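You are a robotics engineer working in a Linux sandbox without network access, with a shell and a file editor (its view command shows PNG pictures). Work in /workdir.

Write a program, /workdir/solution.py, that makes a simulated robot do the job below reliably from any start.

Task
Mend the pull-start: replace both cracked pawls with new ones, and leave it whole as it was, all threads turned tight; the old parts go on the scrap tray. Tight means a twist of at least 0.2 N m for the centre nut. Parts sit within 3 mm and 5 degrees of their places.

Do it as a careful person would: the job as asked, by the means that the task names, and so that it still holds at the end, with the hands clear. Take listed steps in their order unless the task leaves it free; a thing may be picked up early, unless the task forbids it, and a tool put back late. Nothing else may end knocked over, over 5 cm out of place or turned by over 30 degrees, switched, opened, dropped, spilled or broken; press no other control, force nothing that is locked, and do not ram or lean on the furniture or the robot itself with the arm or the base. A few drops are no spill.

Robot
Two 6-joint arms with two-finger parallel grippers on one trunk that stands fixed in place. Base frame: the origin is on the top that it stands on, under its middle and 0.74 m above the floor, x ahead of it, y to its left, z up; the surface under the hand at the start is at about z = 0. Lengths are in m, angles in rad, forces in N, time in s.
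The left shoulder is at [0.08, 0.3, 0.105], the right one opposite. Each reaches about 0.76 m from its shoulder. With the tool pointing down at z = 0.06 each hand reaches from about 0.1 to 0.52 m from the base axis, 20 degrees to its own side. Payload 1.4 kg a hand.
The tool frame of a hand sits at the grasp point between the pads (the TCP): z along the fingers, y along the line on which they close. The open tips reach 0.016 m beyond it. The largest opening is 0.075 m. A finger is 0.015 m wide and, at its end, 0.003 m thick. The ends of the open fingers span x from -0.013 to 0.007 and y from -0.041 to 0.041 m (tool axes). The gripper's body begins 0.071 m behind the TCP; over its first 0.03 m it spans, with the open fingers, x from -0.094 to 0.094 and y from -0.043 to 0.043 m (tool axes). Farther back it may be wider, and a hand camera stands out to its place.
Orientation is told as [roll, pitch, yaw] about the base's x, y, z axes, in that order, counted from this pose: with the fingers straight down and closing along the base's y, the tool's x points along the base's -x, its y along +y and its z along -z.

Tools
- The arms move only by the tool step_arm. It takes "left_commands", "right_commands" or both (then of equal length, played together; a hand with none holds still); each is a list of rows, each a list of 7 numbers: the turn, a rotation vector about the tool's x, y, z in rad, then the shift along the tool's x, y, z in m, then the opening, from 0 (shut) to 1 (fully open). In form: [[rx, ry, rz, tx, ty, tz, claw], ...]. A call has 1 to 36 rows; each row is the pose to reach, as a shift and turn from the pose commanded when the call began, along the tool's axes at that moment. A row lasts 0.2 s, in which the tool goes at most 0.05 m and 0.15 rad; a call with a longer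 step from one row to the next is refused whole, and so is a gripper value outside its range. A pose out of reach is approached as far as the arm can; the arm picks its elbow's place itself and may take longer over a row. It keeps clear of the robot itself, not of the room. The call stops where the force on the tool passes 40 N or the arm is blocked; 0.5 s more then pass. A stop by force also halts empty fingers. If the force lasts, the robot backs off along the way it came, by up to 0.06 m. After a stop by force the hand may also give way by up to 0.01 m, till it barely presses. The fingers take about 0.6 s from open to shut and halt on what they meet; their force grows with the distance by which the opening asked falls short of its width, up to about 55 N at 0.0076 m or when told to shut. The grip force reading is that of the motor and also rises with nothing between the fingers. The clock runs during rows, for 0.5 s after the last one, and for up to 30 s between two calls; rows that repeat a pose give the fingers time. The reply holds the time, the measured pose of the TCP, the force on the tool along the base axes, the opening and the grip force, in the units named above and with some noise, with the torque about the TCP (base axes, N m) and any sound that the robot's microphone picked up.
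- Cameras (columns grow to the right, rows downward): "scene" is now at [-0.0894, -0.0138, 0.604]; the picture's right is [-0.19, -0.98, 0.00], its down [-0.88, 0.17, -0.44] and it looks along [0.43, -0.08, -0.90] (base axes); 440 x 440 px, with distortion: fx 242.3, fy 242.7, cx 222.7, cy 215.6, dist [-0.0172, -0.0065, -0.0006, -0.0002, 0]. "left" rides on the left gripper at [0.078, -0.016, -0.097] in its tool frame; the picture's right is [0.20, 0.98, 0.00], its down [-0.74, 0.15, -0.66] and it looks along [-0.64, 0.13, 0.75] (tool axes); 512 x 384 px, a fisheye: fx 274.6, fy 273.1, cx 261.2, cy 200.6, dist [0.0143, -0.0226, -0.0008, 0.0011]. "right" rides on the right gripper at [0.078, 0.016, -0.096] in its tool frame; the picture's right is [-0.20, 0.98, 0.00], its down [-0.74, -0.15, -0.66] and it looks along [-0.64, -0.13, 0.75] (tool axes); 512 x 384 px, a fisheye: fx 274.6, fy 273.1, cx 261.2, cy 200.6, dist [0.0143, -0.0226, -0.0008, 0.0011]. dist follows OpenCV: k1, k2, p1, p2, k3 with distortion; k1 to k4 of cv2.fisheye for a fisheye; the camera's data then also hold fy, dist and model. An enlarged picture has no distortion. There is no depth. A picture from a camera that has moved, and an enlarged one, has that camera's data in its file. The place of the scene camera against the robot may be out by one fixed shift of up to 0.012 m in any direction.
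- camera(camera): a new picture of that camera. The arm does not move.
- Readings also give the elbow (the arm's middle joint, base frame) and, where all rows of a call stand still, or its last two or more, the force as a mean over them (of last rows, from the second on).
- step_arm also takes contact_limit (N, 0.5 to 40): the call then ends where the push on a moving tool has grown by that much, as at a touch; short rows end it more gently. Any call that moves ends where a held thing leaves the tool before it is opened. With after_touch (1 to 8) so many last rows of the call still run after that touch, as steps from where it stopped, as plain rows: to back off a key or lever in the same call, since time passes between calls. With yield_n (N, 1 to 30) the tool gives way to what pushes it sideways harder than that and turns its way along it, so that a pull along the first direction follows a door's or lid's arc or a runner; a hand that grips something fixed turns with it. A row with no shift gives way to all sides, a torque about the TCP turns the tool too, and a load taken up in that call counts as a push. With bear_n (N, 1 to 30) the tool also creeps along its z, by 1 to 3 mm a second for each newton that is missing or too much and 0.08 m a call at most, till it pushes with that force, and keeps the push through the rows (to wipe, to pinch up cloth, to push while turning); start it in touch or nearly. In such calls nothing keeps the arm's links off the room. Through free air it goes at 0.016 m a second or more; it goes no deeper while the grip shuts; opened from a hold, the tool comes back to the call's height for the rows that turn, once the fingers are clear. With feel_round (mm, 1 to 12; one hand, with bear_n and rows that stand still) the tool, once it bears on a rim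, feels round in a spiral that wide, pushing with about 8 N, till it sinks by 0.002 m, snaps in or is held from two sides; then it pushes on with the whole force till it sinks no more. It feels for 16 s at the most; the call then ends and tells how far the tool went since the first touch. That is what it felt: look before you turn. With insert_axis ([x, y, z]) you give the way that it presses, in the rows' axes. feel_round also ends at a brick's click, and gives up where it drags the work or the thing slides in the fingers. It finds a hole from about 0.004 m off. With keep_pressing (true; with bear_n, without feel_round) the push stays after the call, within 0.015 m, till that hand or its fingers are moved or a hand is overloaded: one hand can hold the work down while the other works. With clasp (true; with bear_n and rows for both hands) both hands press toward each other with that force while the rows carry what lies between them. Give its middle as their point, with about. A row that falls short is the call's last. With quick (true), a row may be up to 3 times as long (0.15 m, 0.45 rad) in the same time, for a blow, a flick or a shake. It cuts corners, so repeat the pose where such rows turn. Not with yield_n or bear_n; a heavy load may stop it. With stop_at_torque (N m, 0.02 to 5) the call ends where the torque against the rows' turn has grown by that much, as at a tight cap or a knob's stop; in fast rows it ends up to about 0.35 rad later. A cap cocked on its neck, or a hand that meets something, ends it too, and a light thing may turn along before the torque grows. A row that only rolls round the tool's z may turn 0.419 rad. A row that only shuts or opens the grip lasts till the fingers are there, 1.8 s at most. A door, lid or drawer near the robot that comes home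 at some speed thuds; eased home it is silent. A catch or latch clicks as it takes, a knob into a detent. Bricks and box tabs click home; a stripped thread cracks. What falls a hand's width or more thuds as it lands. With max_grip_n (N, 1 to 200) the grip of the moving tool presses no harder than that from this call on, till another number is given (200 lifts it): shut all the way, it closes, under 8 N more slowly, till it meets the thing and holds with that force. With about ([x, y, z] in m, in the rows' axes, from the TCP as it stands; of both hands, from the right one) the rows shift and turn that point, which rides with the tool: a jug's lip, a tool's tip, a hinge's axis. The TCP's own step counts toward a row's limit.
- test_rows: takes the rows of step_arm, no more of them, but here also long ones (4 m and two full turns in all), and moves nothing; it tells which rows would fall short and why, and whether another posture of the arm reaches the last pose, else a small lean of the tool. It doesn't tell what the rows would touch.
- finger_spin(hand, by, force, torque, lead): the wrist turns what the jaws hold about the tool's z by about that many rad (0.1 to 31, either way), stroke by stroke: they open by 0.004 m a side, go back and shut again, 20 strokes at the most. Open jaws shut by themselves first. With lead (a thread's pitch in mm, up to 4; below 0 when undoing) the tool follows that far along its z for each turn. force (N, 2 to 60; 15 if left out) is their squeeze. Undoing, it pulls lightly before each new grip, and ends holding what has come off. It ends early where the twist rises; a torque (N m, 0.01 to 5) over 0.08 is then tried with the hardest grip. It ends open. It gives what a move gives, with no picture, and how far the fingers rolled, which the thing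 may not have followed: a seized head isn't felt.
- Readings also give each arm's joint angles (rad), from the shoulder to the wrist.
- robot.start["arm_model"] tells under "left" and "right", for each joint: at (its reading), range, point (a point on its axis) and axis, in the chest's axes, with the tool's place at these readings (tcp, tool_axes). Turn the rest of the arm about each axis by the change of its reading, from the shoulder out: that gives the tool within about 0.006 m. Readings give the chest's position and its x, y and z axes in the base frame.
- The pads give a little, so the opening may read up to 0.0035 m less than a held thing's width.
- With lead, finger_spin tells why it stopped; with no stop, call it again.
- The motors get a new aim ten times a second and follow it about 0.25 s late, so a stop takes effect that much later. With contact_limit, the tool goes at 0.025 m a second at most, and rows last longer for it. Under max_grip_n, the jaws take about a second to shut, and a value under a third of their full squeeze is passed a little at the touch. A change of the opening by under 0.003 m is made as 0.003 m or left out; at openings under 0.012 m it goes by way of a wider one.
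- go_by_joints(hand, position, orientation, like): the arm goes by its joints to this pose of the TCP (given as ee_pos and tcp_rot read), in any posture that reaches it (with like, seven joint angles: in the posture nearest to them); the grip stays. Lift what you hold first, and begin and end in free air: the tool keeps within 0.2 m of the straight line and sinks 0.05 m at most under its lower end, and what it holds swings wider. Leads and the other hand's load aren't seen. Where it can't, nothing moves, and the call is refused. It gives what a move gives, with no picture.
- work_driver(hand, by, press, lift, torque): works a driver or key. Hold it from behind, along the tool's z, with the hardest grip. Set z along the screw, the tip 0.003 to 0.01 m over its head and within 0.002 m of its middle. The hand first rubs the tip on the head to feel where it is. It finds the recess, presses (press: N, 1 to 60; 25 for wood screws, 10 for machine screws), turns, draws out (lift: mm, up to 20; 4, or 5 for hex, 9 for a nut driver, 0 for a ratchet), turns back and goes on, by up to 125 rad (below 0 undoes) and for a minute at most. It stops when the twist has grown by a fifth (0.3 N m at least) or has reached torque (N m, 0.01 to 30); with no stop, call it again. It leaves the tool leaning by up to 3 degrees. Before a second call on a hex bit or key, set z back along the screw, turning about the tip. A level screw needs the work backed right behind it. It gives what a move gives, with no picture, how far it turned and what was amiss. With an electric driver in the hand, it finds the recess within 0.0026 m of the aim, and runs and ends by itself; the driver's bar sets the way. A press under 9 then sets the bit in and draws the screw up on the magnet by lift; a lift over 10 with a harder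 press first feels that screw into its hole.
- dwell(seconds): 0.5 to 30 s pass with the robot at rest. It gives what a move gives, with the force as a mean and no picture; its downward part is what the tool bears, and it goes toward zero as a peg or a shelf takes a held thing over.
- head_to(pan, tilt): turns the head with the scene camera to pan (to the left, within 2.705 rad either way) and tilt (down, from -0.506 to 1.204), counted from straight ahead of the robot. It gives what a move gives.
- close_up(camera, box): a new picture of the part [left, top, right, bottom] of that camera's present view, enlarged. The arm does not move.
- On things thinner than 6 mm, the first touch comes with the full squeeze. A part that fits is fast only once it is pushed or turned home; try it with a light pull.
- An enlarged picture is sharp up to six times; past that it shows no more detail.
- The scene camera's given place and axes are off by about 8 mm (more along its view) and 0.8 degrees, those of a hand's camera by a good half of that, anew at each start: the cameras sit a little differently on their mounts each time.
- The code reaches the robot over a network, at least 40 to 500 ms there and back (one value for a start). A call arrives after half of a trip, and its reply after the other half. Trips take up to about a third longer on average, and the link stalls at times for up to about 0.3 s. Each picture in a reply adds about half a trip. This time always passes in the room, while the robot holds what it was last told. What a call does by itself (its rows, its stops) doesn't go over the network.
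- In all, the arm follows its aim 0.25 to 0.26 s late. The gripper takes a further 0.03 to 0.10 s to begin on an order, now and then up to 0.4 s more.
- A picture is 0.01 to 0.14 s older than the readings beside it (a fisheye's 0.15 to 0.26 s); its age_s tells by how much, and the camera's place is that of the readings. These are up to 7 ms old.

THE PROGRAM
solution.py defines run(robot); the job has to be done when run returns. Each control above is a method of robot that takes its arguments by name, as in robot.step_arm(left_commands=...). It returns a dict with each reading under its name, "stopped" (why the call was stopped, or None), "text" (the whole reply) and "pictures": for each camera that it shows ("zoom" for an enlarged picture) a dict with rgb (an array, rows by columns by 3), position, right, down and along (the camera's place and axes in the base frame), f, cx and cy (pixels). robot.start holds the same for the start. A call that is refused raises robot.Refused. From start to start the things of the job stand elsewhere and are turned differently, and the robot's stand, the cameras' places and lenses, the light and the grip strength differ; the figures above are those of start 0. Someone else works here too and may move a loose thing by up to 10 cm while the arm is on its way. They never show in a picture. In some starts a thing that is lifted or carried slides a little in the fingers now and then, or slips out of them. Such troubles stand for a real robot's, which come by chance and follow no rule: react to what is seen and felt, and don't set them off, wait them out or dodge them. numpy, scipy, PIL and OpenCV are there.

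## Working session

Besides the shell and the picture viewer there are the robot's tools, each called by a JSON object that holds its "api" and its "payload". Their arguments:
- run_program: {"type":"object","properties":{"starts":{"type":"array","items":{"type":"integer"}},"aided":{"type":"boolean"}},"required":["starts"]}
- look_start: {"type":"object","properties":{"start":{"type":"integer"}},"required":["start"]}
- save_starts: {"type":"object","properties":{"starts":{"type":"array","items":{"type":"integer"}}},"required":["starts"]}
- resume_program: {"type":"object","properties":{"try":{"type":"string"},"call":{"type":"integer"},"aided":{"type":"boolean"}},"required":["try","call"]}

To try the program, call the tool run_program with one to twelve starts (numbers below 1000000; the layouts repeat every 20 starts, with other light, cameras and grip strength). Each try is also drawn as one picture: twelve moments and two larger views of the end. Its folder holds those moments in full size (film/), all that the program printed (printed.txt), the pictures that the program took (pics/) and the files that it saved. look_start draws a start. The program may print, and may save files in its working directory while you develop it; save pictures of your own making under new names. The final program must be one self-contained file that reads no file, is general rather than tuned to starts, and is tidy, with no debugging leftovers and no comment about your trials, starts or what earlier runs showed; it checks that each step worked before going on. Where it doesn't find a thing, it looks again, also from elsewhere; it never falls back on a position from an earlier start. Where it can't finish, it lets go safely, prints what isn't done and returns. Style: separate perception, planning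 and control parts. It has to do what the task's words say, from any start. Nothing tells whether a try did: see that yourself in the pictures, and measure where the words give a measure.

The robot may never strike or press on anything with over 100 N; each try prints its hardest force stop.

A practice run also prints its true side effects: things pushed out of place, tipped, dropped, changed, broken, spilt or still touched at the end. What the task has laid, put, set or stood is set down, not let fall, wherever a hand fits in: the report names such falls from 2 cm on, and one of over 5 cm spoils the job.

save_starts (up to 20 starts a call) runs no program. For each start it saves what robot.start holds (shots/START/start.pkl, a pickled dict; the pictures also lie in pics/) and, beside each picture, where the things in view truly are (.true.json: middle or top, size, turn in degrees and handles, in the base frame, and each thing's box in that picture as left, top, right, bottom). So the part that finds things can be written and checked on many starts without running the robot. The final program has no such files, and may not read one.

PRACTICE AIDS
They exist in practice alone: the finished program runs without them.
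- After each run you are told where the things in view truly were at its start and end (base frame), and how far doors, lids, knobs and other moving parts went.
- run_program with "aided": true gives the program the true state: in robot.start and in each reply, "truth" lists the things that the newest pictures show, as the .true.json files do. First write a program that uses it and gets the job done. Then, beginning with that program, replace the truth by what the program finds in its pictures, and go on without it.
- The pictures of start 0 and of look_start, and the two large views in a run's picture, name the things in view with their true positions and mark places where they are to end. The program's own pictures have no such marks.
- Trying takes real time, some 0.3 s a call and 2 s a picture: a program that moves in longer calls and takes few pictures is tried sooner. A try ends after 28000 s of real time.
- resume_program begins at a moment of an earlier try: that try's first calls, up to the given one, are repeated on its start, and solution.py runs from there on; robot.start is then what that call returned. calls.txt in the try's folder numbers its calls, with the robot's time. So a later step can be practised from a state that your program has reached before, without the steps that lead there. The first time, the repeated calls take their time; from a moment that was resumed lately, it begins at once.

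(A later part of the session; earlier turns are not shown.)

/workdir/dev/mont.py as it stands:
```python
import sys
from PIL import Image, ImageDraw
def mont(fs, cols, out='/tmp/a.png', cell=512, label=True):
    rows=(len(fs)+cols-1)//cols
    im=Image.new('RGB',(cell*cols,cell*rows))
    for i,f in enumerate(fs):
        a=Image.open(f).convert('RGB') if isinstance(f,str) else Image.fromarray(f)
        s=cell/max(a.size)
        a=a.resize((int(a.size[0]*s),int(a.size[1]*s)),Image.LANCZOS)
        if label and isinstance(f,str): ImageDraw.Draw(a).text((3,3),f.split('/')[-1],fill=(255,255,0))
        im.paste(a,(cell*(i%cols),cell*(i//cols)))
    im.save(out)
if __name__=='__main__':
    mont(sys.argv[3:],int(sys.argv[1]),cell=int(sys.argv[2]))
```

```bash
cd /workdir; ls; ls runs; wc -l src/* dev/*; cat dev/env.py dev/devhead.py dev/build.py
```

```text
dev
pics
runs
shots
solution.py
src
start0
002_start1
003_start1
004_start1
005_start1
005_start2
005_start3
006_start1
007_start2
007_start3
  101 src/10_geometry.py
  218 src/20_view.py
   78 src/25_outlines.py
  235 src/40_arm.py
  153 src/50_eyes.py
   12 dev/avg.py
   31 dev/ba1.py
   59 dev/ba2.py
   22 dev/build.py
   14 dev/cmp1.py
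   28 dev/cmp2.py
   19 dev/devhead.py
   13 dev/env.py
   55 dev/fing1.py
   49 dev/fing2.py
   48 dev/kin1.py
   44 dev/lib0.py
   14 dev/mont.py
   72 dev/vis0.py
 1265 total
import sys,glob; sys.path.insert(0,'/workdir/dev')
import build
exec(compile(build.source(),'src','exec'))
from mont import mont
def load(run):
    return pickle.load(open(sorted(glob.glob(f'/workdir/runs/{run}*/log.pkl'))[-1],'rb'))
class Fake:
    def __init__(s,start): s.start=start
def overlay(view,outline,pose,hidden=None,gamma=0.7,scale=1,img=None,col=(255,0,255)):
    if img is None: img=cv2.resize((255*(view.rgb/255)**gamma).astype(np.uint8),None,fx=scale,fy=scale,interpolation=cv2.INTER_CUBIC)
    e=outline.visible(view,pose,hidden)
    for p in view.pixels(e.points,pose): cv2.circle(img,tuple(int(round(v*16)) for v in (p+.5)*scale-.5),10,col,-1,cv2.LINE_AA,4)
    return img


import pickle, time
np.set_printoptions(precision=2, suppress=True, linewidth=220)
LOG = []
def record(kind, **fields):
    LOG.append(dict(kind=kind, **fields))
def note(*words):
    LOG.append(dict(kind="note", text=" ".join(str(w) for w in words)))
def dm(twist):
    return np.asarray(twist) / spread(1, 1)
def dump(robot):
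    pickle.dump(dict(log=LOG, start=dict(robot.start)), open("log.pkl", "wb"))
    open("notes.txt", "w").write("\n".join(e["text"] for e in LOG if e["kind"] == "note") + "\n")
def pack(view):
    return dict(rgb=view.rgb.astype(np.uint8), f=view.focal[0], fy=view.focal[1], cx=view.centre[0] + 0.5, cy=view.centre[1] + 0.5, model=view.model,
                dist=view.dist, right=view.told_pose[:3, 0], down=view.told_pose[:3, 1], along=view.told_pose[:3, 2], position=view.told_pose[:3, 3], pose=view.pose.copy())
def unpack(p):
    view = View(p); view.pose = p["pose"].copy(); return view
"""build.py [experiment.py] | build.py --final"""
import sys,glob,re
def source(dev=True,upto='99'):
    parts=[open(f).read() for f in sorted(glob.glob('/workdir/src/*.py')) if f.split('/')[-1][:2]<=upto]
    if dev: parts.insert(1,open('/workdir/dev/devhead.py').read())
    s=''.join(parts)
    if not dev: s=''.join(l for l in s.splitlines(True) if not l.rstrip().endswith('# DEV'))
    return s
if __name__=='__main__':
    if '--final' in sys.argv: s=source(False)
    else:
        s=source()+''.join('\n\n'+open(f).read() for f in sys.argv[1:])
        s+='''

_run = run
def run(robot):
    try:
        _run(robot)
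    finally:
        dump(robot)
'''
    compile(s,'solution.py','exec'); open('/workdir/solution.py','w').write(s); print(len(s.splitlines()),'lines')
```

```bash
cd /workdir; cat src/10_geometry.py src/20_view.py src/25_outlines.py
```

```text
"""Replace the two cracked pawls of a pull-start and put it together again.

Perception  fits outlines of the known parts to the pictures.  The housing's green rim is the
            reference that ties the head camera and both (inexact) arms to one frame.
Control     moves the soft arms in that frame, making up for their friction.
Planning    picks arms, grips and places, and runs the steps of the job, checking each of them.

Poses are 4 x 4 matrices in metres; a twist is a rotation vector followed by a shift.
"""
from collections import namedtuple

import cv2
import numpy as np
from scipy import ndimage
from scipy.spatial.transform import Rotation

MM = 0.001
DEG = np.pi / 180
UP = np.array([0.0, 0.0, 1.0])


class Trouble(Exception):
    """A step of the job could not be done."""


# ---------------------------------------------------------------------------------------------
# Geometry
# ---------------------------------------------------------------------------------------------

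def pose_of(rotation=np.eye(3), position=(0, 0, 0)):
    pose = np.eye(4)
    pose[:3, :3] = rotation
    pose[:3, 3] = position
    return pose


def shift(x=0.0, y=0.0, z=0.0):
    return pose_of(position=(x, y, z))


def turn(vector):
    return pose_of(cv2.Rodrigues(np.array(vector, float))[0])


def flat(x, y, z, yaw=0.0):
    """The pose of a thing that lies level."""
    return shift(x, y, z) @ turn(UP * yaw)


def inverse(pose):
    return pose_of(pose[:3, :3].T, -pose[:3, :3].T @ pose[:3, 3])


def carry(pose, points):
    return np.asarray(points) @ pose[:3, :3].T + pose[:3, 3]


def from_twist(twist):
    return shift(*twist[3:]) @ turn(twist[:3])


def to_twist(pose):
    return np.r_[Rotation.from_matrix(pose[:3, :3]).as_rotvec(), pose[:3, 3]]


def blend(start, end, share):
    return start @ from_twist(share * to_twist(inverse(start) @ end))


def yaw_of(pose):
    return np.arctan2(pose[1, 0], pose[0, 0])


def tilt_of(pose):
    return np.arccos(np.clip(pose[2, 2], -1, 1))


def wrap(angle):
    return (angle + np.pi) % (2 * np.pi) - np.pi


def unit(vectors):
    return vectors / (np.linalg.norm(vectors, axis=-1, keepdims=True) + 1e-12)


def apart(first, second):
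    """The level distance between two poses."""
    return np.linalg.norm(first[:2, 3] - second[:2, 3])


def spread(angles, lengths):
    """Standard deviations of a twist, from degrees and millimetres."""
    return np.r_[np.ones(3) * angles * DEG, np.ones(3) * lengths * MM]


def square_up(matrix):
    left, _, right = np.linalg.svd(matrix)
    return left @ right


POINTING_DOWN = pose_of(np.diag([-1.0, 1.0, -1.0]))


# ---------------------------------------------------------------------------------------------
# Perception: pictures, and outlines fitted to them
# ---------------------------------------------------------------------------------------------

SHADES = {
    "green": lambda r, g, b: g - b,
    "brass": lambda r, g, b: np.minimum(r, g) - b,
    "red": lambda r, g, b: r - g,
    "brown": lambda r, g, b: r - b,
    "light": lambda r, g, b: (r + g + b) / 3,
}


class View:
    """One picture with its lens, and the best known pose of its camera."""

    def __init__(self, picture):
        self.rgb = np.asarray(picture["rgb"], np.float32)
        self.size = np.array(self.rgb.shape[1::-1])
        self.focal = np.array([picture["f"], picture.get("fy", picture["f"])])
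        self.centre = np.array([picture["cx"], picture["cy"]]) - 0.5
        self.model = picture.get("model")
        self.dist = np.array(picture.get("dist", np.zeros(5)), float)
        axes = np.array([picture["right"], picture["down"], picture["along"]]).T
        self.told_pose = pose_of(square_up(axes), picture["position"])
        self.pose = self.told_pose
        self._shades = {"colour": self.rgb}

    def shade(self, name):
        if name not in self._shades:
            self._shades[name] = SHADES[name](*np.moveaxis(self.rgb, -1, 0))
        return self._shades[name]

    def _bend(self, angle):
        return 1 + sum(k * angle ** (2 * n + 2) for n, k in enumerate(self.dist[:4]))

    def lens(self, points):
        """Pixels of points that are given in the camera's axes."""
        if self.model == "fisheye":
            off_axis = np.hypot(points[..., 0], points[..., 1]) + 1e-12
            angle = np.arctan2(off_axis, points[..., 2])
            plane = points[..., :2] * (angle * self._bend(angle) / off_axis)[..., None]
        else:
            plane = points[..., :2] / np.maximum(points[..., 2:], MM)
            if self.model == "radial":
                k1, k2, p1, p2, k3 = self.dist
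                x, y = plane[..., 0], plane[..., 1]
                r2 = x * x + y * y
                gain = 1 + r2 * (k1 + r2 * (k2 + r2 * k3))
                plane = np.stack([x * gain + 2 * p1 * x * y + p2 * (r2 + 2 * x * x),
                                  y * gain + p1 * (r2 + 2 * y * y) + 2 * p2 * x * y], -1)
        return plane * self.focal + self.centre

    def pixels(self, points, pose=np.eye(4)):
        return self.lens(carry(inverse(self.pose) @ pose, points))

    def rays(self, pixels):
        plane = (np.asarray(pixels, float) - self.centre) / self.focal
        if self.model == "fisheye":
            radius = np.linalg.norm(plane, axis=-1, keepdims=True) + 1e-12
            angle = radius
            for _ in range(8):
                angle = radius / self._bend(angle)
            rays = np.concatenate([plane * np.sin(angle) / radius, np.cos(angle)], -1)
        else:
            rays = np.concatenate([plane, np.ones_like(plane[..., :1])], -1)
            for _ in range(5):
                rays[..., :2] += plane - (self.lens(rays) - self.centre) / self.focal
        return unit(rays) @ self.pose[:3, :3].T

    def on_level(self, pixels, height):
        """The points at the given height that these pixels show."""
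        rays = self.rays(pixels)
        eye = self.pose[:3, 3]
        return eye + rays * (height - eye[2]) / np.minimum(rays[..., 2:], -0.02)

    def shows(self, pixels, margin=4):
        return np.all((pixels > margin) & (pixels < self.size - 1 - margin), axis=-1)

    def pixels_per_mm(self, pose):
        return self.focal[0] * MM / np.linalg.norm(pose[:3, 3] - self.pose[:3, 3])


def sample(image, pixels):
    grid = pixels.reshape(-1, pixels.shape[-2], 2).astype(np.float32)
    values = cv2.remap(image, grid[..., 0], grid[..., 1], cv2.INTER_LINEAR,
                       borderMode=cv2.BORDER_REPLICATE)
    return values.reshape(pixels.shape[:-1] + image.shape[2:])


# Points on a thing's edges, in its own axes.  Going outward the shade falls (sense 1), rises
# (sense -1) or changes either way (sense 0).
Edges = namedtuple("Edges", "points outward tangent sense")
Fit = namedtuple("Fit", "pose information support count")


def join(*edges):
    return Edges(*(np.concatenate(field) for field in zip(*edges)))


def only(edges, chosen):
    return Edges(*(field[chosen] for field in edges))


def arc(radius, height, angles, centre=(0, 0), sense=1):
    outward = np.stack([np.cos(angles), np.sin(angles), 0 * angles], -1)
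    return Edges(np.r_[centre, height] + radius * outward, outward, np.cross(UP, outward),
                 np.full(len(angles), sense))


def line(start, end, outward, count, sense=1):
    start, end = np.array(start, float), np.array(end, float)
    shares = (np.arange(count)[:, None] + 0.5) / count
    return Edges(start + shares * (end - start), np.tile(unit(np.array(outward, float)), (count, 1)),
                 np.tile(unit(end - start), (count, 1)), np.full(count, sense))


def facing(edges, eye):
    """How far the wall under each edge point is turned to the eye, from -1 to 1."""
    return np.sum(unit(eye - edges.points) * edges.outward, -1)


def drawn(view, edges, pose):
    """The pixels of the edges, and their outward directions in the picture."""
    pixels = view.pixels(edges.points, pose)
    along = unit(view.pixels(edges.points + 1e-4 * edges.tangent, pose) - pixels)
    out = view.pixels(edges.points + 1e-4 * edges.outward, pose) - pixels
    normals = np.stack([along[:, 1], -along[:, 0]], -1)
    return pixels, normals * np.where(np.sum(normals * out, -1) < 0, -1, 1)[:, None]


def signed(slopes, sense):
    """Edge strength from the slopes of a shade (or of all three colours) going outward."""
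    if slopes.ndim == 3:
        return np.linalg.norm(slopes, axis=-1) / np.sqrt(3)
    return np.where(sense[:, None] == 0, np.abs(slopes), -slopes * sense[:, None])


def find_edges(image, pixels, normals, sense, reach):
    """For each pixel, the offset along its normal to the best edge, and that edge's strength."""
    step = 0.5
    offsets = np.arange(-reach - 3, reach + 3.01, step)
    lines = pixels[:, None] + offsets[None, :, None] * normals[:, None]
    sideways = np.stack([-normals[:, 1], normals[:, 0]], -1)[:, None]
    profiles = sum(sample(image, lines + k * sideways) for k in (-1, 0, 1)) / 3
    slopes = ndimage.gaussian_filter1d(profiles, 1 / step, axis=1, order=1) / step
    strength, offsets = signed(slopes, sense)[:, 5:-5], offsets[5:-5]
    before, here, after = strength[:, :-2], strength[:, 1:-1], strength[:, 2:]
    peaks = np.where((here >= before) & (here >= after), here, 0)
    best = np.argmax(peaks / (1 + (offsets[1:-1] / reach) ** 2), axis=1)
    a, b, c = (field[np.arange(len(best)), best] for field in (before, peaks, after))
    fine = np.clip(0.5 * (a - c) / np.minimum(a - 2 * b + c, -1e-6), -1, 1)
    return offsets[1:-1][best] + step * fine, b


class Outline:
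    """What a kind of thing looks like: its edges as seen from an eye, and the shade they show in."""
    shade = "colour"
    faintest = 3.0

    def edges(self, eye):
        raise NotImplementedError

    def visible(self, view, pose, hidden=None):
        edges = self.edges(carry(inverse(pose), view.pose[:3, 3]))
        shown = view.shows(view.pixels(edges.points, pose))
        if hidden is not None:
            shown &= ~hidden(carry(pose, edges.points))
        return only(edges, shown)

    def slide(self, view, pose, reach, hidden=None):
        """Slides the outline over the picture by up to reach pixels: the best pose and its score."""
        edges = self.visible(view, pose, hidden)
        if len(edges.points) < 12:
            return pose, 0.0
        pixels, normals = drawn(view, edges, pose)
        step = max(1.0, reach / 14)
        steps = np.arange(-reach, reach + 0.1, step)
        moves = np.stack(np.meshgrid(steps, steps), -1).reshape(-1, 2)
        image = cv2.GaussianBlur(view.shade(self.shade), (0, 0), step)
        places = pixels[:, None] + moves[None]
        span = step * normals[:, None]
        rise = sample(image, places + span) - sample(image, places - span)
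        strength = signed(rise, edges.sense)
        scores = np.mean(strength / (np.abs(strength) + 4 * self.faintest), axis=0)
        middle = pixels.mean(0)
        before, after = view.rays(np.array([middle, middle + moves[np.argmax(scores)]]))
        distance = np.linalg.norm(carry(pose, edges.points).mean(0) - view.pose[:3, 3])
        return shift(*(distance * (after - before))) @ pose, scores.max()

    def fit(self, view, pose, doubt, reaches, expected=None, hidden=None, noise=0.6):
        """Refines a pose; doubt is how far it may be from the expected one, in the thing's axes."""
        expected = pose if expected is None else expected
        prior = np.diag(doubt ** -2.0)
        for reach in reaches:
            edges = self.visible(view, pose, hidden)
            if len(edges.points) < 12:
                return Fit(pose, prior * 0, 0.0, 0)
            pixels, normals = drawn(view, edges, pose)
            offsets, strength = find_edges(view.shade(self.shade), pixels, normals, edges.sense, reach)
            targets = pixels + offsets[:, None] * normals
            trust = np.clip(strength / self.faintest - 0.7, 0, 1)

            def misses(trial):
                return np.sum((view.pixels(edges.points, trial) - targets) * normals, -1)

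            for _ in range(4):
                miss = misses(pose)
                slopes = np.stack([misses(pose @ from_twist(nudge)) - miss
                                   for nudge in np.eye(6) * 1e-6], -1) / 1e-6
                weights = trust / (1 + (miss / (0.3 * reach)) ** 2) / max(noise, 0.2 * reach) ** 2
                information = slopes.T @ (weights[:, None] * slopes)
                pull = slopes.T @ (weights * miss) + prior @ to_twist(inverse(expected) @ pose)
                pose = pose @ from_twist(-np.linalg.solve(information + prior, pull))
        agree = (np.abs(misses(pose)) < 0.5 * reach) & (trust > 0.3)
        return Fit(pose, information, agree.mean(), int(agree.sum()))


# ---------------------------------------------------------------------------------------------
# Perception: the shapes of the things.  Heights of the housing count from the table.
# ---------------------------------------------------------------------------------------------

BOARD_TOP = 11 * MM
TIP = 16 * MM                      # how far the fingers reach beyond the tool point
FULL_OPENING = 75 * MM
TURN = np.arange(0, 360, 3) * DEG


class Rim(Outline):
    """The green rim of the housing with its three lugs."""
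    shade = "green"
    height, inner, outer = 35.2 * MM, 70.06 * MM, 76 * MM

    def __init__(self):
        between_lugs = np.abs(wrap(3 * TURN)) > 45 * DEG
        outside, holes = [arc(self.outer, self.height, TURN[between_lugs])], []
        for number, angle in enumerate(np.array([0, 120, 240]) * DEG):
            way = np.array([np.cos(angle), np.sin(angle)])
            around = np.arange(-80, 81, 10) * DEG
            if number == 0:                    # the rope's guide stands out beyond this lug
                around = around[np.abs(around) > 65 * DEG]
            outside.append(arc(9.94 * MM, self.height, angle + around, 82.2 * MM * way))
            holes.append(arc(2.9 * MM, self.height, TURN[::8], 84.3 * MM * way, sense=-1))
        self.inside = arc(self.inner, 36.05 * MM, TURN, sense=-1)
        self.outside, self.holes = join(*outside), join(*holes)

    def edges(self, eye):
        return join(self.inside, only(self.outside, facing(self.outside, eye) < 0),
                    only(self.holes, facing(self.holes, eye) > 0))


class Fingers(Outline):
    """The ends of the two dark fingers, in the tool's axes."""
    shade = "light"
    faintest = 2.0
    # Corners of one finger: x, y beyond its pad, z.
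    far_edge = np.array([[-6.4, 0, 14.35], [-18.7, 0.07, 1.2], [-31.2, 0.9, -12.6]]) * MM
    back = np.array([[5.3, 2.87, 14.8], [5.2, 5.65, -0.3], [5.1, 7.5, -10.3]]) * MM
    point = np.array([[4.4, 0.9, 16], [4.4, 1.9, 16]]) * MM

    def __init__(self, opening):
        lines = []
        for side in (-1, 1):
            far, back, point = ((corners + [0, opening / 2, 0]) * [1, side, 1]
                                for corners in (self.far_edge, self.back, self.point))
            lines += [line(*far[:2], (0, -side, 0), 12, -1), line(*far[1:], (0, -side, 0), 8, -1),
                      line(*back[:2], (0, side, 0), 12, -1), line(*back[1:], (0, side, 0), 6, -1),
                      line(*point, UP, 8, -1)]
        self.lines = join(*lines)

    def edges(self, eye):
        return self.lines


def behind_fingers(tool, opening, eye):
    """A test for points that the fingers may hide from the eye."""
    to_tool = inverse(tool)
    eye = carry(to_tool, eye)

    def hidden(points):
        points = carry(to_tool, points)
        x, y, z = np.moveaxis(points[:, None] + np.linspace(0.01, 0.7, 90)[:, None]
                              * (eye - points)[:, None], -1, 0)
        rise = TIP - z
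        depth = np.abs(y) - opening / 2
        thickness = np.maximum(3.5 * MM + 0.19 * rise, 0.42 * rise - 2 * MM)
        inside = ((rise > -0.7 * MM) & (depth > -0.5 * MM) & (depth < thickness + 0.7 * MM)
                  & (x < 6.5 * MM + 0.07 * rise) & (x > -7.5 * MM - 0.95 * rise))
        body = (z < -55 * MM) & (x < 20 * MM)
        return (inside | body).any(1)
    return hidden


RIM = Rim()
```

```bash
cd /workdir; cat src/40_arm.py src/50_eyes.py
```

```text
# ---------------------------------------------------------------------------------------------
# Control: the arms
# ---------------------------------------------------------------------------------------------

JOINTS = [0, 1, 3, 4, 5, 6]        # the third of the seven readings belongs to no joint


class Linkage:
    """An arm's geometry, as the robot's own readings have it."""

    def __init__(self, start, side):
        model, chest = start["arm_model"][side], np.array(start["chest position"])
        self.rest = np.array(model["at"])[JOINTS]
        self.limits = np.array(model["range"])[JOINTS]
        self.points = np.array(model["point"])[JOINTS] + chest
        self.axes = unit(np.array(model["axis"])[JOINTS])
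        self.tool = pose_of(square_up(np.array(model["tool_axes"]).T), np.array(model["tcp"]) + chest)

    def chain(self, joints):
        """The tool's pose, and a point on each joint's axis with that axis."""
        pose, points, axes = np.eye(4), np.empty((6, 3)), np.empty((6, 3))
        for n, (point, axis, angle) in enumerate(zip(self.points, self.axes, joints - self.rest)):
            points[n], axes[n] = carry(pose, point), pose[:3, :3] @ axis
            step = turn(axis * angle)
            step[:3, 3] = point - step[:3, :3] @ point
            pose = pose @ step
        return pose @ self.tool, points, axes

    def pose(self, joints):
        return self.chain(joints)[0]

    def jacobian(self, joints):
        pose, points, axes = self.chain(joints)
        return np.vstack([axes.T, np.cross(axes, pose[:3, 3] - points).T])

    def weight_torques(self, joints):
        """Roughly what the arm's own weight asks of each joint, in N m."""
        pose, points, axes = self.chain(joints)
        middles = np.vstack([(points[1:4] + points[2:5]) / 2, points[5], carry(pose, (-0.03, 0, -0.1))])
        weights = np.outer([1.4, 1.0, 0.45, 0.4, 0.8], -9.81 * UP)
        return np.array([np.cross(middles[max(n - 1, 0):] - points[n], weights[max(n - 1, 0):]).sum(0)
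                         @ axes[n] for n in range(6)])

    def solve(self, goal, joints, pose=None):
        """The joint angles near these that bring the tool to the goal, or None."""
        for _ in range(25):
            now = (pose or self.pose)(joints)
            miss = np.r_[to_twist(goal @ inverse(now))[:3], goal[:3, 3] - now[:3, 3]]
            if np.abs(miss).max() < 1e-5:
                return joints
            jacobian = self.jacobian(joints)
            step = np.linalg.solve(jacobian.T @ jacobian + 1e-6 * np.eye(6), jacobian.T @ miss)
            joints = joints + step / max(1.0, np.abs(step).max() / 0.5)
        return None

    def refine(self, joints, told):
        """The joint angles that agree best with their own coarse readings and the tool's."""
        now, weights = self.pose(joints), 1 / spread(0.06, 0.08)
        miss = np.r_[to_twist(told @ inverse(now))[:3], told[:3, 3] - now[:3, 3]]
        system = np.vstack([weights[:, None] * self.jacobian(joints), np.eye(6) / (0.07 * DEG)])
        return joints + np.linalg.lstsq(system, np.r_[weights * miss, np.zeros(6)], rcond=None)[0]

    def margin(self, joints):
        return min((joints - self.limits[:, 0]).min(), (self.limits[:, 1] - joints).min())


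class Calibration:
    """A Kalman filter for where the tool truly is, given the joints' readings.

    Its state: the joints' zero errors, their give under weight, the pose of the arm's foot, the
    pose of the hand on the wrist, and a small drift that only holds near the last sighting.
    """
    DRIFT = spread([0.12, 0.12, 0.25], 0.4)

    def __init__(self, linkage):
        self.linkage = linkage
        self.state = np.r_[np.zeros(6), np.array([0, 0.1, 0.15, 1.1, 0.8, 0]) * DEG, np.zeros(18)]
        self.cover = np.diag(np.r_[np.full(6, 1.8 * DEG), np.array([0.01, 0.1, 0.15, 0.4, 0.5, 0.01]) * DEG,
                                   spread([0.4, 0.4, 1.0], [10, 10, 3]), spread(0.4, 1.0), self.DRIFT] ** 2)

    def pose(self, joints, state=None):
        zero, give, foot, hand, drift = np.split(self.state if state is None else state, 5)
        bent = joints + zero + give * self.linkage.weight_torques(joints)
        return from_twist(foot) @ self.linkage.pose(bent) @ from_twist(hand + drift)

    def _slopes(self, joints):
        back = inverse(self.pose(joints))
        return np.stack([to_twist(back @ self.pose(joints, self.state + nudge))
                         for nudge in np.eye(30) * 1e-6], -1) / 1e-6

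    def doubt(self, joints):
        """The covariance of the tool's pose, in its own axes."""
        slopes = self._slopes(joints)
        return slopes @ self.cover @ slopes.T

    def moved(self, joint_travel):
        keep = 0.9 * np.exp(-joint_travel / 0.3)
        self.state[24:] *= keep
        self.cover[24:] *= keep
        self.cover[:, 24:] *= keep
        self.cover[24:, 24:] += (1 - keep ** 2) * np.diag(self.DRIFT ** 2)

    def sighted(self, joints, tool, cover):
        """Takes in a measured pose of the tool, with its covariance in the tool's axes."""
        slopes = self._slopes(joints)
        miss = to_twist(inverse(self.pose(joints)) @ tool)
        gain = self.cover @ slopes.T @ np.linalg.inv(slopes @ self.cover @ slopes.T + cover)
        self.state += gain @ miss
        self.cover = (np.eye(30) - gain @ slopes) @ self.cover


def twist_map(pose):
    """Turns a twist in the axes of a frame at this pose into the same motion in the outer axes."""
    rotation = pose[:3, :3]
    return np.block([[rotation, np.zeros((3, 3))], [np.cross(pose[:3, 3], rotation.T).T, rotation]])


class Arm:
    """One arm: moves its tool to true poses, leading each joint by as much as its friction holds."""
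    ROW_SHIFT, ROW_TURN = 30 * MM, 0.13

    def __init__(self, robot, side):
        self.robot, self.side = robot, side
        self.linkage = Linkage(robot.start, side)
        self.calibration = Calibration(self.linkage)
        self.joints = self.linkage.rest
        self.read(robot.start)
        self.aim = self.joints
        self.claw = 1.0
        self.lead = np.outer([-1, 1], [0.006, 0.007, 0.007, 0.007, 0.005, 0.008])
        self.told_mount = inverse(self.told) @ View(robot.start["pictures"][side]).told_pose
        self.mount = self.told_mount

    def read(self, reply):
        self.reply = reply
        self.told = (shift(*reply[self.side + "_ee_pos"])
                     @ pose_of(Rotation.from_euler("xyz", reply[self.side + "_tcp_rot"]).as_matrix())
                     @ POINTING_DOWN)
        joints = self.linkage.refine(np.array(reply[self.side + "_joint angles"])[JOINTS], self.told)
        self.calibration.moved(np.abs(joints - self.joints).max())
        self.joints = joints
        self.opening = reply[self.side + "_grip_width"]
        self.force = np.array(reply[self.side + "_ft_force"])
        self.moment = np.array(reply[self.side + "_moment"])
        return reply

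    @property
    def pose(self):
        return self.calibration.pose(self.joints)

    @property
    def neutral(self):
        return self.lead.mean(0)

    def solve(self, goal, near=None):
        """Joint angles for a true pose; the wrist is first turned the way that stays in its range."""
        if near is None:
            foot, rest = self.linkage.points[0], self.linkage.rest
            bearing = np.arctan2(goal[1, 3] - foot[1], goal[0, 3] - foot[0])
            roll = wrap(yaw_of(goal @ POINTING_DOWN) - bearing)
            near = rest + np.r_[bearing * self.linkage.axes[0, 2], 0, 0, 0, 0, roll * self.linkage.axes[5, 2]]
        return self.linkage.solve(goal, near, self.calibration.pose)

    def margin(self, goal):
        joints = self.solve(goal)
        return -1.0 if joints is None else self.linkage.margin(joints)

    def play(self, aims, claws=None, **options):
        """Sends joint aims, a row each."""
        claws = [self.claw] * len(aims) if claws is None else claws
        for first in range(0, len(aims), 18):
            back = inverse(self.linkage.pose(self.aim))
            part = [np.clip(aim, *(self.linkage.limits + [0.003, -0.003]).T) for aim in aims[first:first + 18]]
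            rows = [[float(value) for value in np.r_[to_twist(back @ self.linkage.pose(aim)), claw]]
                    for aim, claw in zip(part, claws[first:])]
            before = self.joints  # DEV
            wall = time.time()  # DEV
            self.read(self.robot.step_arm(**{self.side + "_commands": rows}, **options))
            self.aim, self.claw = part[-1], rows[-1][6]
            record("play", wall=time.time() - wall, now=wall, side=self.side, before=before, aims=np.array(part), q=self.joints, F=self.force, M=self.moment, w=self.opening, lead=self.lead.copy(), t=self.reply["time_s"], stopped=self.reply["stopped"], text=self.reply["text"], pose=self.pose)  # DEV
            if self.reply["stopped"]:
                self.aim = self.joints
                return False
        return True

    def route(self, goal, pace=1.0):
        """Joint angles, a row apart, along the straight way to the goal."""
        start, end = self.pose, self.solve(goal)
        if end is None or self.linkage.margin(end) < -0.02:
            raise Trouble(f"the {self.side} arm cannot reach a place")
        twist = to_twist(inverse(start) @ goal)
        roll = max(np.abs(end - self.joints)[[0, 5]].sum(), np.linalg.norm(twist[:3]))
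        rows = int(max(np.linalg.norm(twist[3:]) / self.ROW_SHIFT, roll / self.ROW_TURN) / pace) + 1
        route = []
        for share in np.arange(1, rows + 1) / rows:
            near = self.joints + share * (end - self.joints)
            pose = self.calibration.pose(near)
            pose[:3, 3] = start[:3, 3] + share * (goal[:3, 3] - start[:3, 3])
            joints = self.solve(pose, near)
            route.append(near if joints is None else joints)
        return route

    def nudged(self, step):
        """Joint angles for a small shift of the tool point that leaves the wrist at rest."""
        return self.joints + np.r_[np.linalg.solve(self.linkage.jacobian(self.joints)[3:, :3], step), 0, 0, 0]

    def follow(self, route, claw=None, learn=True):
        """Runs through the joint angles and comes to rest on the last, with the motors slack."""
        way, aims = np.zeros(6), []
        for step, joints in zip(np.diff([self.joints] + route, axis=0), route):
            way = np.where(np.abs(step) > 0.0004, np.sign(step), way)
            aims.append(joints + self.neutral + way * (self.lead[1] - self.neutral))
        aims += [aims[-1]] * 2 + [route[-1] + self.neutral]
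        done = self.play(aims, None if claw is None else [claw] * len(aims))
        if done and learn:
            short = np.clip(route[-1] - self.joints, -0.006, 0.006)
            self.lead += 0.6 * short * np.array([way < 0, way > 0])
        return done

    def move(self, goal, claw=None, pace=1.0, within=None):
        """Moves through free air; with within, goes on till the tool point is that near the goal."""
        done = self.follow(self.route(goal, pace), claw)
        for _ in range(6 if within else 0):
            miss = to_twist(inverse(self.pose) @ goal)
            askew = np.linalg.norm(miss[:3]) > 0.7 * DEG
            if not done or (np.linalg.norm(miss[3:]) < within and not askew):
                break
            done = self.follow(self.route(goal) if askew else [self.nudged(goal[:3, 3] - self.pose[:3, 3])])
        record("move", side=self.side, goal=goal, miss=to_twist(inverse(self.pose) @ goal))  # DEV
        return done

    def set_opening(self, opening, **options):
        self.play([self.aim] * 3, [float(np.clip(opening / FULL_OPENING, 0, 1))] * 3, **options)


# ---------------------------------------------------------------------------------------------
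# Perception: looking with the head and with the hands
# ---------------------------------------------------------------------------------------------

def blobs(mask, least):
    """The pixels (column, row) of each connected patch, the largest first."""
    labels, count = ndimage.label(mask)
    sizes = np.bincount(labels.ravel(), minlength=count + 1)
    order = [n for n in np.argsort(-sizes) if n and sizes[n] >= least]
    return [np.argwhere(labels == n)[:, ::-1] for n in order[:12]]


def is_green(view):
    r, g, b = np.moveaxis(view.rgb, -1, 0)
    return (g - b > 0.3 * g) & (g - r > 0.12 * g) & (g > 25)


class Housing:
    """Where the loose housing stands, and whether it may have been pushed since it was seen."""

    def __init__(self, pose):
        self.pose, self.touched = pose, False


class Camera:
    """Takes whole and enlarged pictures."""

    def __init__(self, robot, name):
        self.robot, self.name = robot, name
        self.whole = View(robot.start["pictures"][name])

    def take(self):
        self.whole = View(self.robot.camera(camera=self.name)["pictures"][self.name])
        return self.whole

    def enlarge(self, point, radius):
        """A close-up round a point of the last whole picture."""
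        size = self.whole.size
        half = np.clip(radius / MM * self.whole.pixels_per_mm(shift(*point)), size[0] / 12, size[1] / 2 - 1)
        middle = np.clip(self.whole.pixels(np.array(point)), half, size - half)
        box = [int(value) for value in np.r_[middle - half, middle + half]]
        view = View(self.robot.close_up(camera=self.name, box=box)["pictures"]["zoom"])
        view.pose = self.whole.pose @ inverse(self.whole.told_pose) @ view.told_pose
        record("view", name=self.name, view=pack(view))  # DEV
        return view


class Head(Camera):
    """The scene camera, whose pose is put right by the rim."""

    def __init__(self, robot):
        super().__init__(robot, "scene")
        self.error = np.eye(4)

    def take(self):
        view = super().take()
        view.pose = view.told_pose @ self.error
        return view

    def find_housing(self):
        """The pose of the housing, level and with its foot on the table's plane."""
        view = self.take()
        patches = blobs(ndimage.binary_closing(is_green(view), iterations=2), 60)
        for patch in patches[:4]:
            points = view.on_level(patch, Rim.height)[:, :2]
            low, high = points.min(0), points.max(0)
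            if not 0.11 < (high - low).max() < 0.24:
                continue
            close = self.enlarge(np.r_[(low + high) / 2, Rim.height], 0.115)
            fit = self._fit_rim(close, (low + high) / 2)
            if fit.support > 0.6:
                housing = flat(*fit.pose[:2, 3], 0, yaw_of(fit.pose))
                self.error = inverse(close.told_pose) @ housing @ inverse(fit.pose) @ close.pose
                view.pose = view.told_pose @ self.error
                return housing
        return None

    @staticmethod
    def _fit_rim(view, middle):
        points = view.on_level(np.argwhere(is_green(view))[:, ::-1], Rim.height)[:, :2]
        for width in (0.03, 0.015, 0.008, 0.005):
            offsets = points - middle
            miss = np.linalg.norm(offsets, axis=1) - (Rim.inner + Rim.outer) / 2
            near = np.abs(miss) < width
            if near.sum() < 50:
                return Fit(np.eye(4), None, 0.0, 0)
            middle = middle + np.linalg.lstsq(unit(offsets[near]), miss[near], rcond=None)[0]
        lugs = ((points - middle) @ [1, 1j])[(miss > 0.008) & (miss < 0.025)]
        third = np.angle(np.sum(unit(lugs[:, None]) ** 3)) / 3
        fits = [RIM.fit(view, flat(*middle, 0, third + k * 120 * DEG), spread(1.5, 12), (8, 5, 3, 2))
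                for k in range(3)]
        # Of the three lugs, the first is the one with the green rope guide beyond it.
        guide = [sample(view.shade("green"), view.pixels([[[0.096, 0, 0.028]]], fit.pose)).item() for fit in fits]
        return fits[int(np.argmax(guide))]


class Hand(Camera):
    """An arm's camera.  Each whole picture that shows the rim corrects the arm's calibration."""

    def __init__(self, arm, housing):
        super().__init__(arm.robot, arm.side)
        self.arm, self.housing = arm, housing

    def hidden(self):
        return behind_fingers(self.whole.pose @ inverse(self.arm.mount), self.arm.opening, self.whole.pose[:3, 3])

    def find_fingers(self, view, reach):
        """Measures where the camera sits on the hand; false if the fingers are not made out."""
        view.pose, fingers = self.arm.mount, Fingers(self.arm.opening)
        start, _ = fingers.slide(view, np.eye(4), reach)
        fit = fingers.fit(view, start, spread(0.3, 5), (6, 4, 3, 2), np.eye(4))
        note("fingers", self.name, dm(to_twist(fit.pose)), round(fit.support, 2))  # DEV
        if fit.support > 0.75:
            self.arm.mount = inverse(fit.pose) @ self.arm.mount
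        return fit.support > 0.75

    def look(self):
        """A whole picture; true if the rim in it has put the arm's pose right."""
        arm, view = self.arm, self.take()
        view.pose = arm.pose @ arm.mount
        seen = self._sight_rim(view)
        view.pose = arm.pose @ arm.mount
        record("view", name=self.name, view=pack(view), joints=arm.joints, opening=arm.opening, mount=arm.mount, seen=seen)  # DEV
        return seen

    def _sight_rim(self, view):
        arm, housing = self.arm, self.housing.pose
        tool = arm.pose
        to_housing = twist_map(inverse(housing) @ tool)
        doubt = np.sqrt(np.diag(to_housing @ arm.calibration.doubt(arm.joints) @ to_housing.T))
        if self.housing.touched:
            doubt = np.hypot(doubt, spread([0, 0, 4], [3, 3, 0]))
        unsure = 3 * doubt[3:].max() / MM * view.pixels_per_mm(housing)
        start = housing
        if unsure > 4:
            start, _ = RIM.slide(view, housing, min(unsure, 45), self.hidden())
        reaches = (9, 6, 4, 2.5, 1.5) if unsure > 8 else (5, 3, 1.5)
        fit = RIM.fit(view, start, 2 * doubt + spread(0.2, 1), reaches, housing, self.hidden(), noise=0.5)
        note("rim", self.name, round(unsure, 1), fit.count, round(fit.support, 2), dm(to_twist(inverse(tool) @ housing @ inverse(fit.pose) @ tool)))  # DEV
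        if fit.count < 50 or fit.support < 0.6:
            return False
        if self.housing.touched:
            axis = carry(fit.pose, (0, 0, Rim.height))
            housing = self.housing.pose = flat(*axis[:2], 0, yaw_of(fit.pose))
            self.housing.touched = False
        to_tool = np.linalg.inv(to_housing)
        cover = to_tool @ np.linalg.inv(fit.information + np.diag(spread(20, 100) ** -2.0)) @ to_tool.T
        arm.calibration.sighted(arm.joints, housing @ inverse(fit.pose) @ tool,
                                cover + np.diag(spread(0.05, 0.05) ** 2))
        record("sighting", side=self.name, joints=arm.joints, tool=housing @ inverse(fit.pose) @ tool, cover=cover)  # DEV
        return True
```

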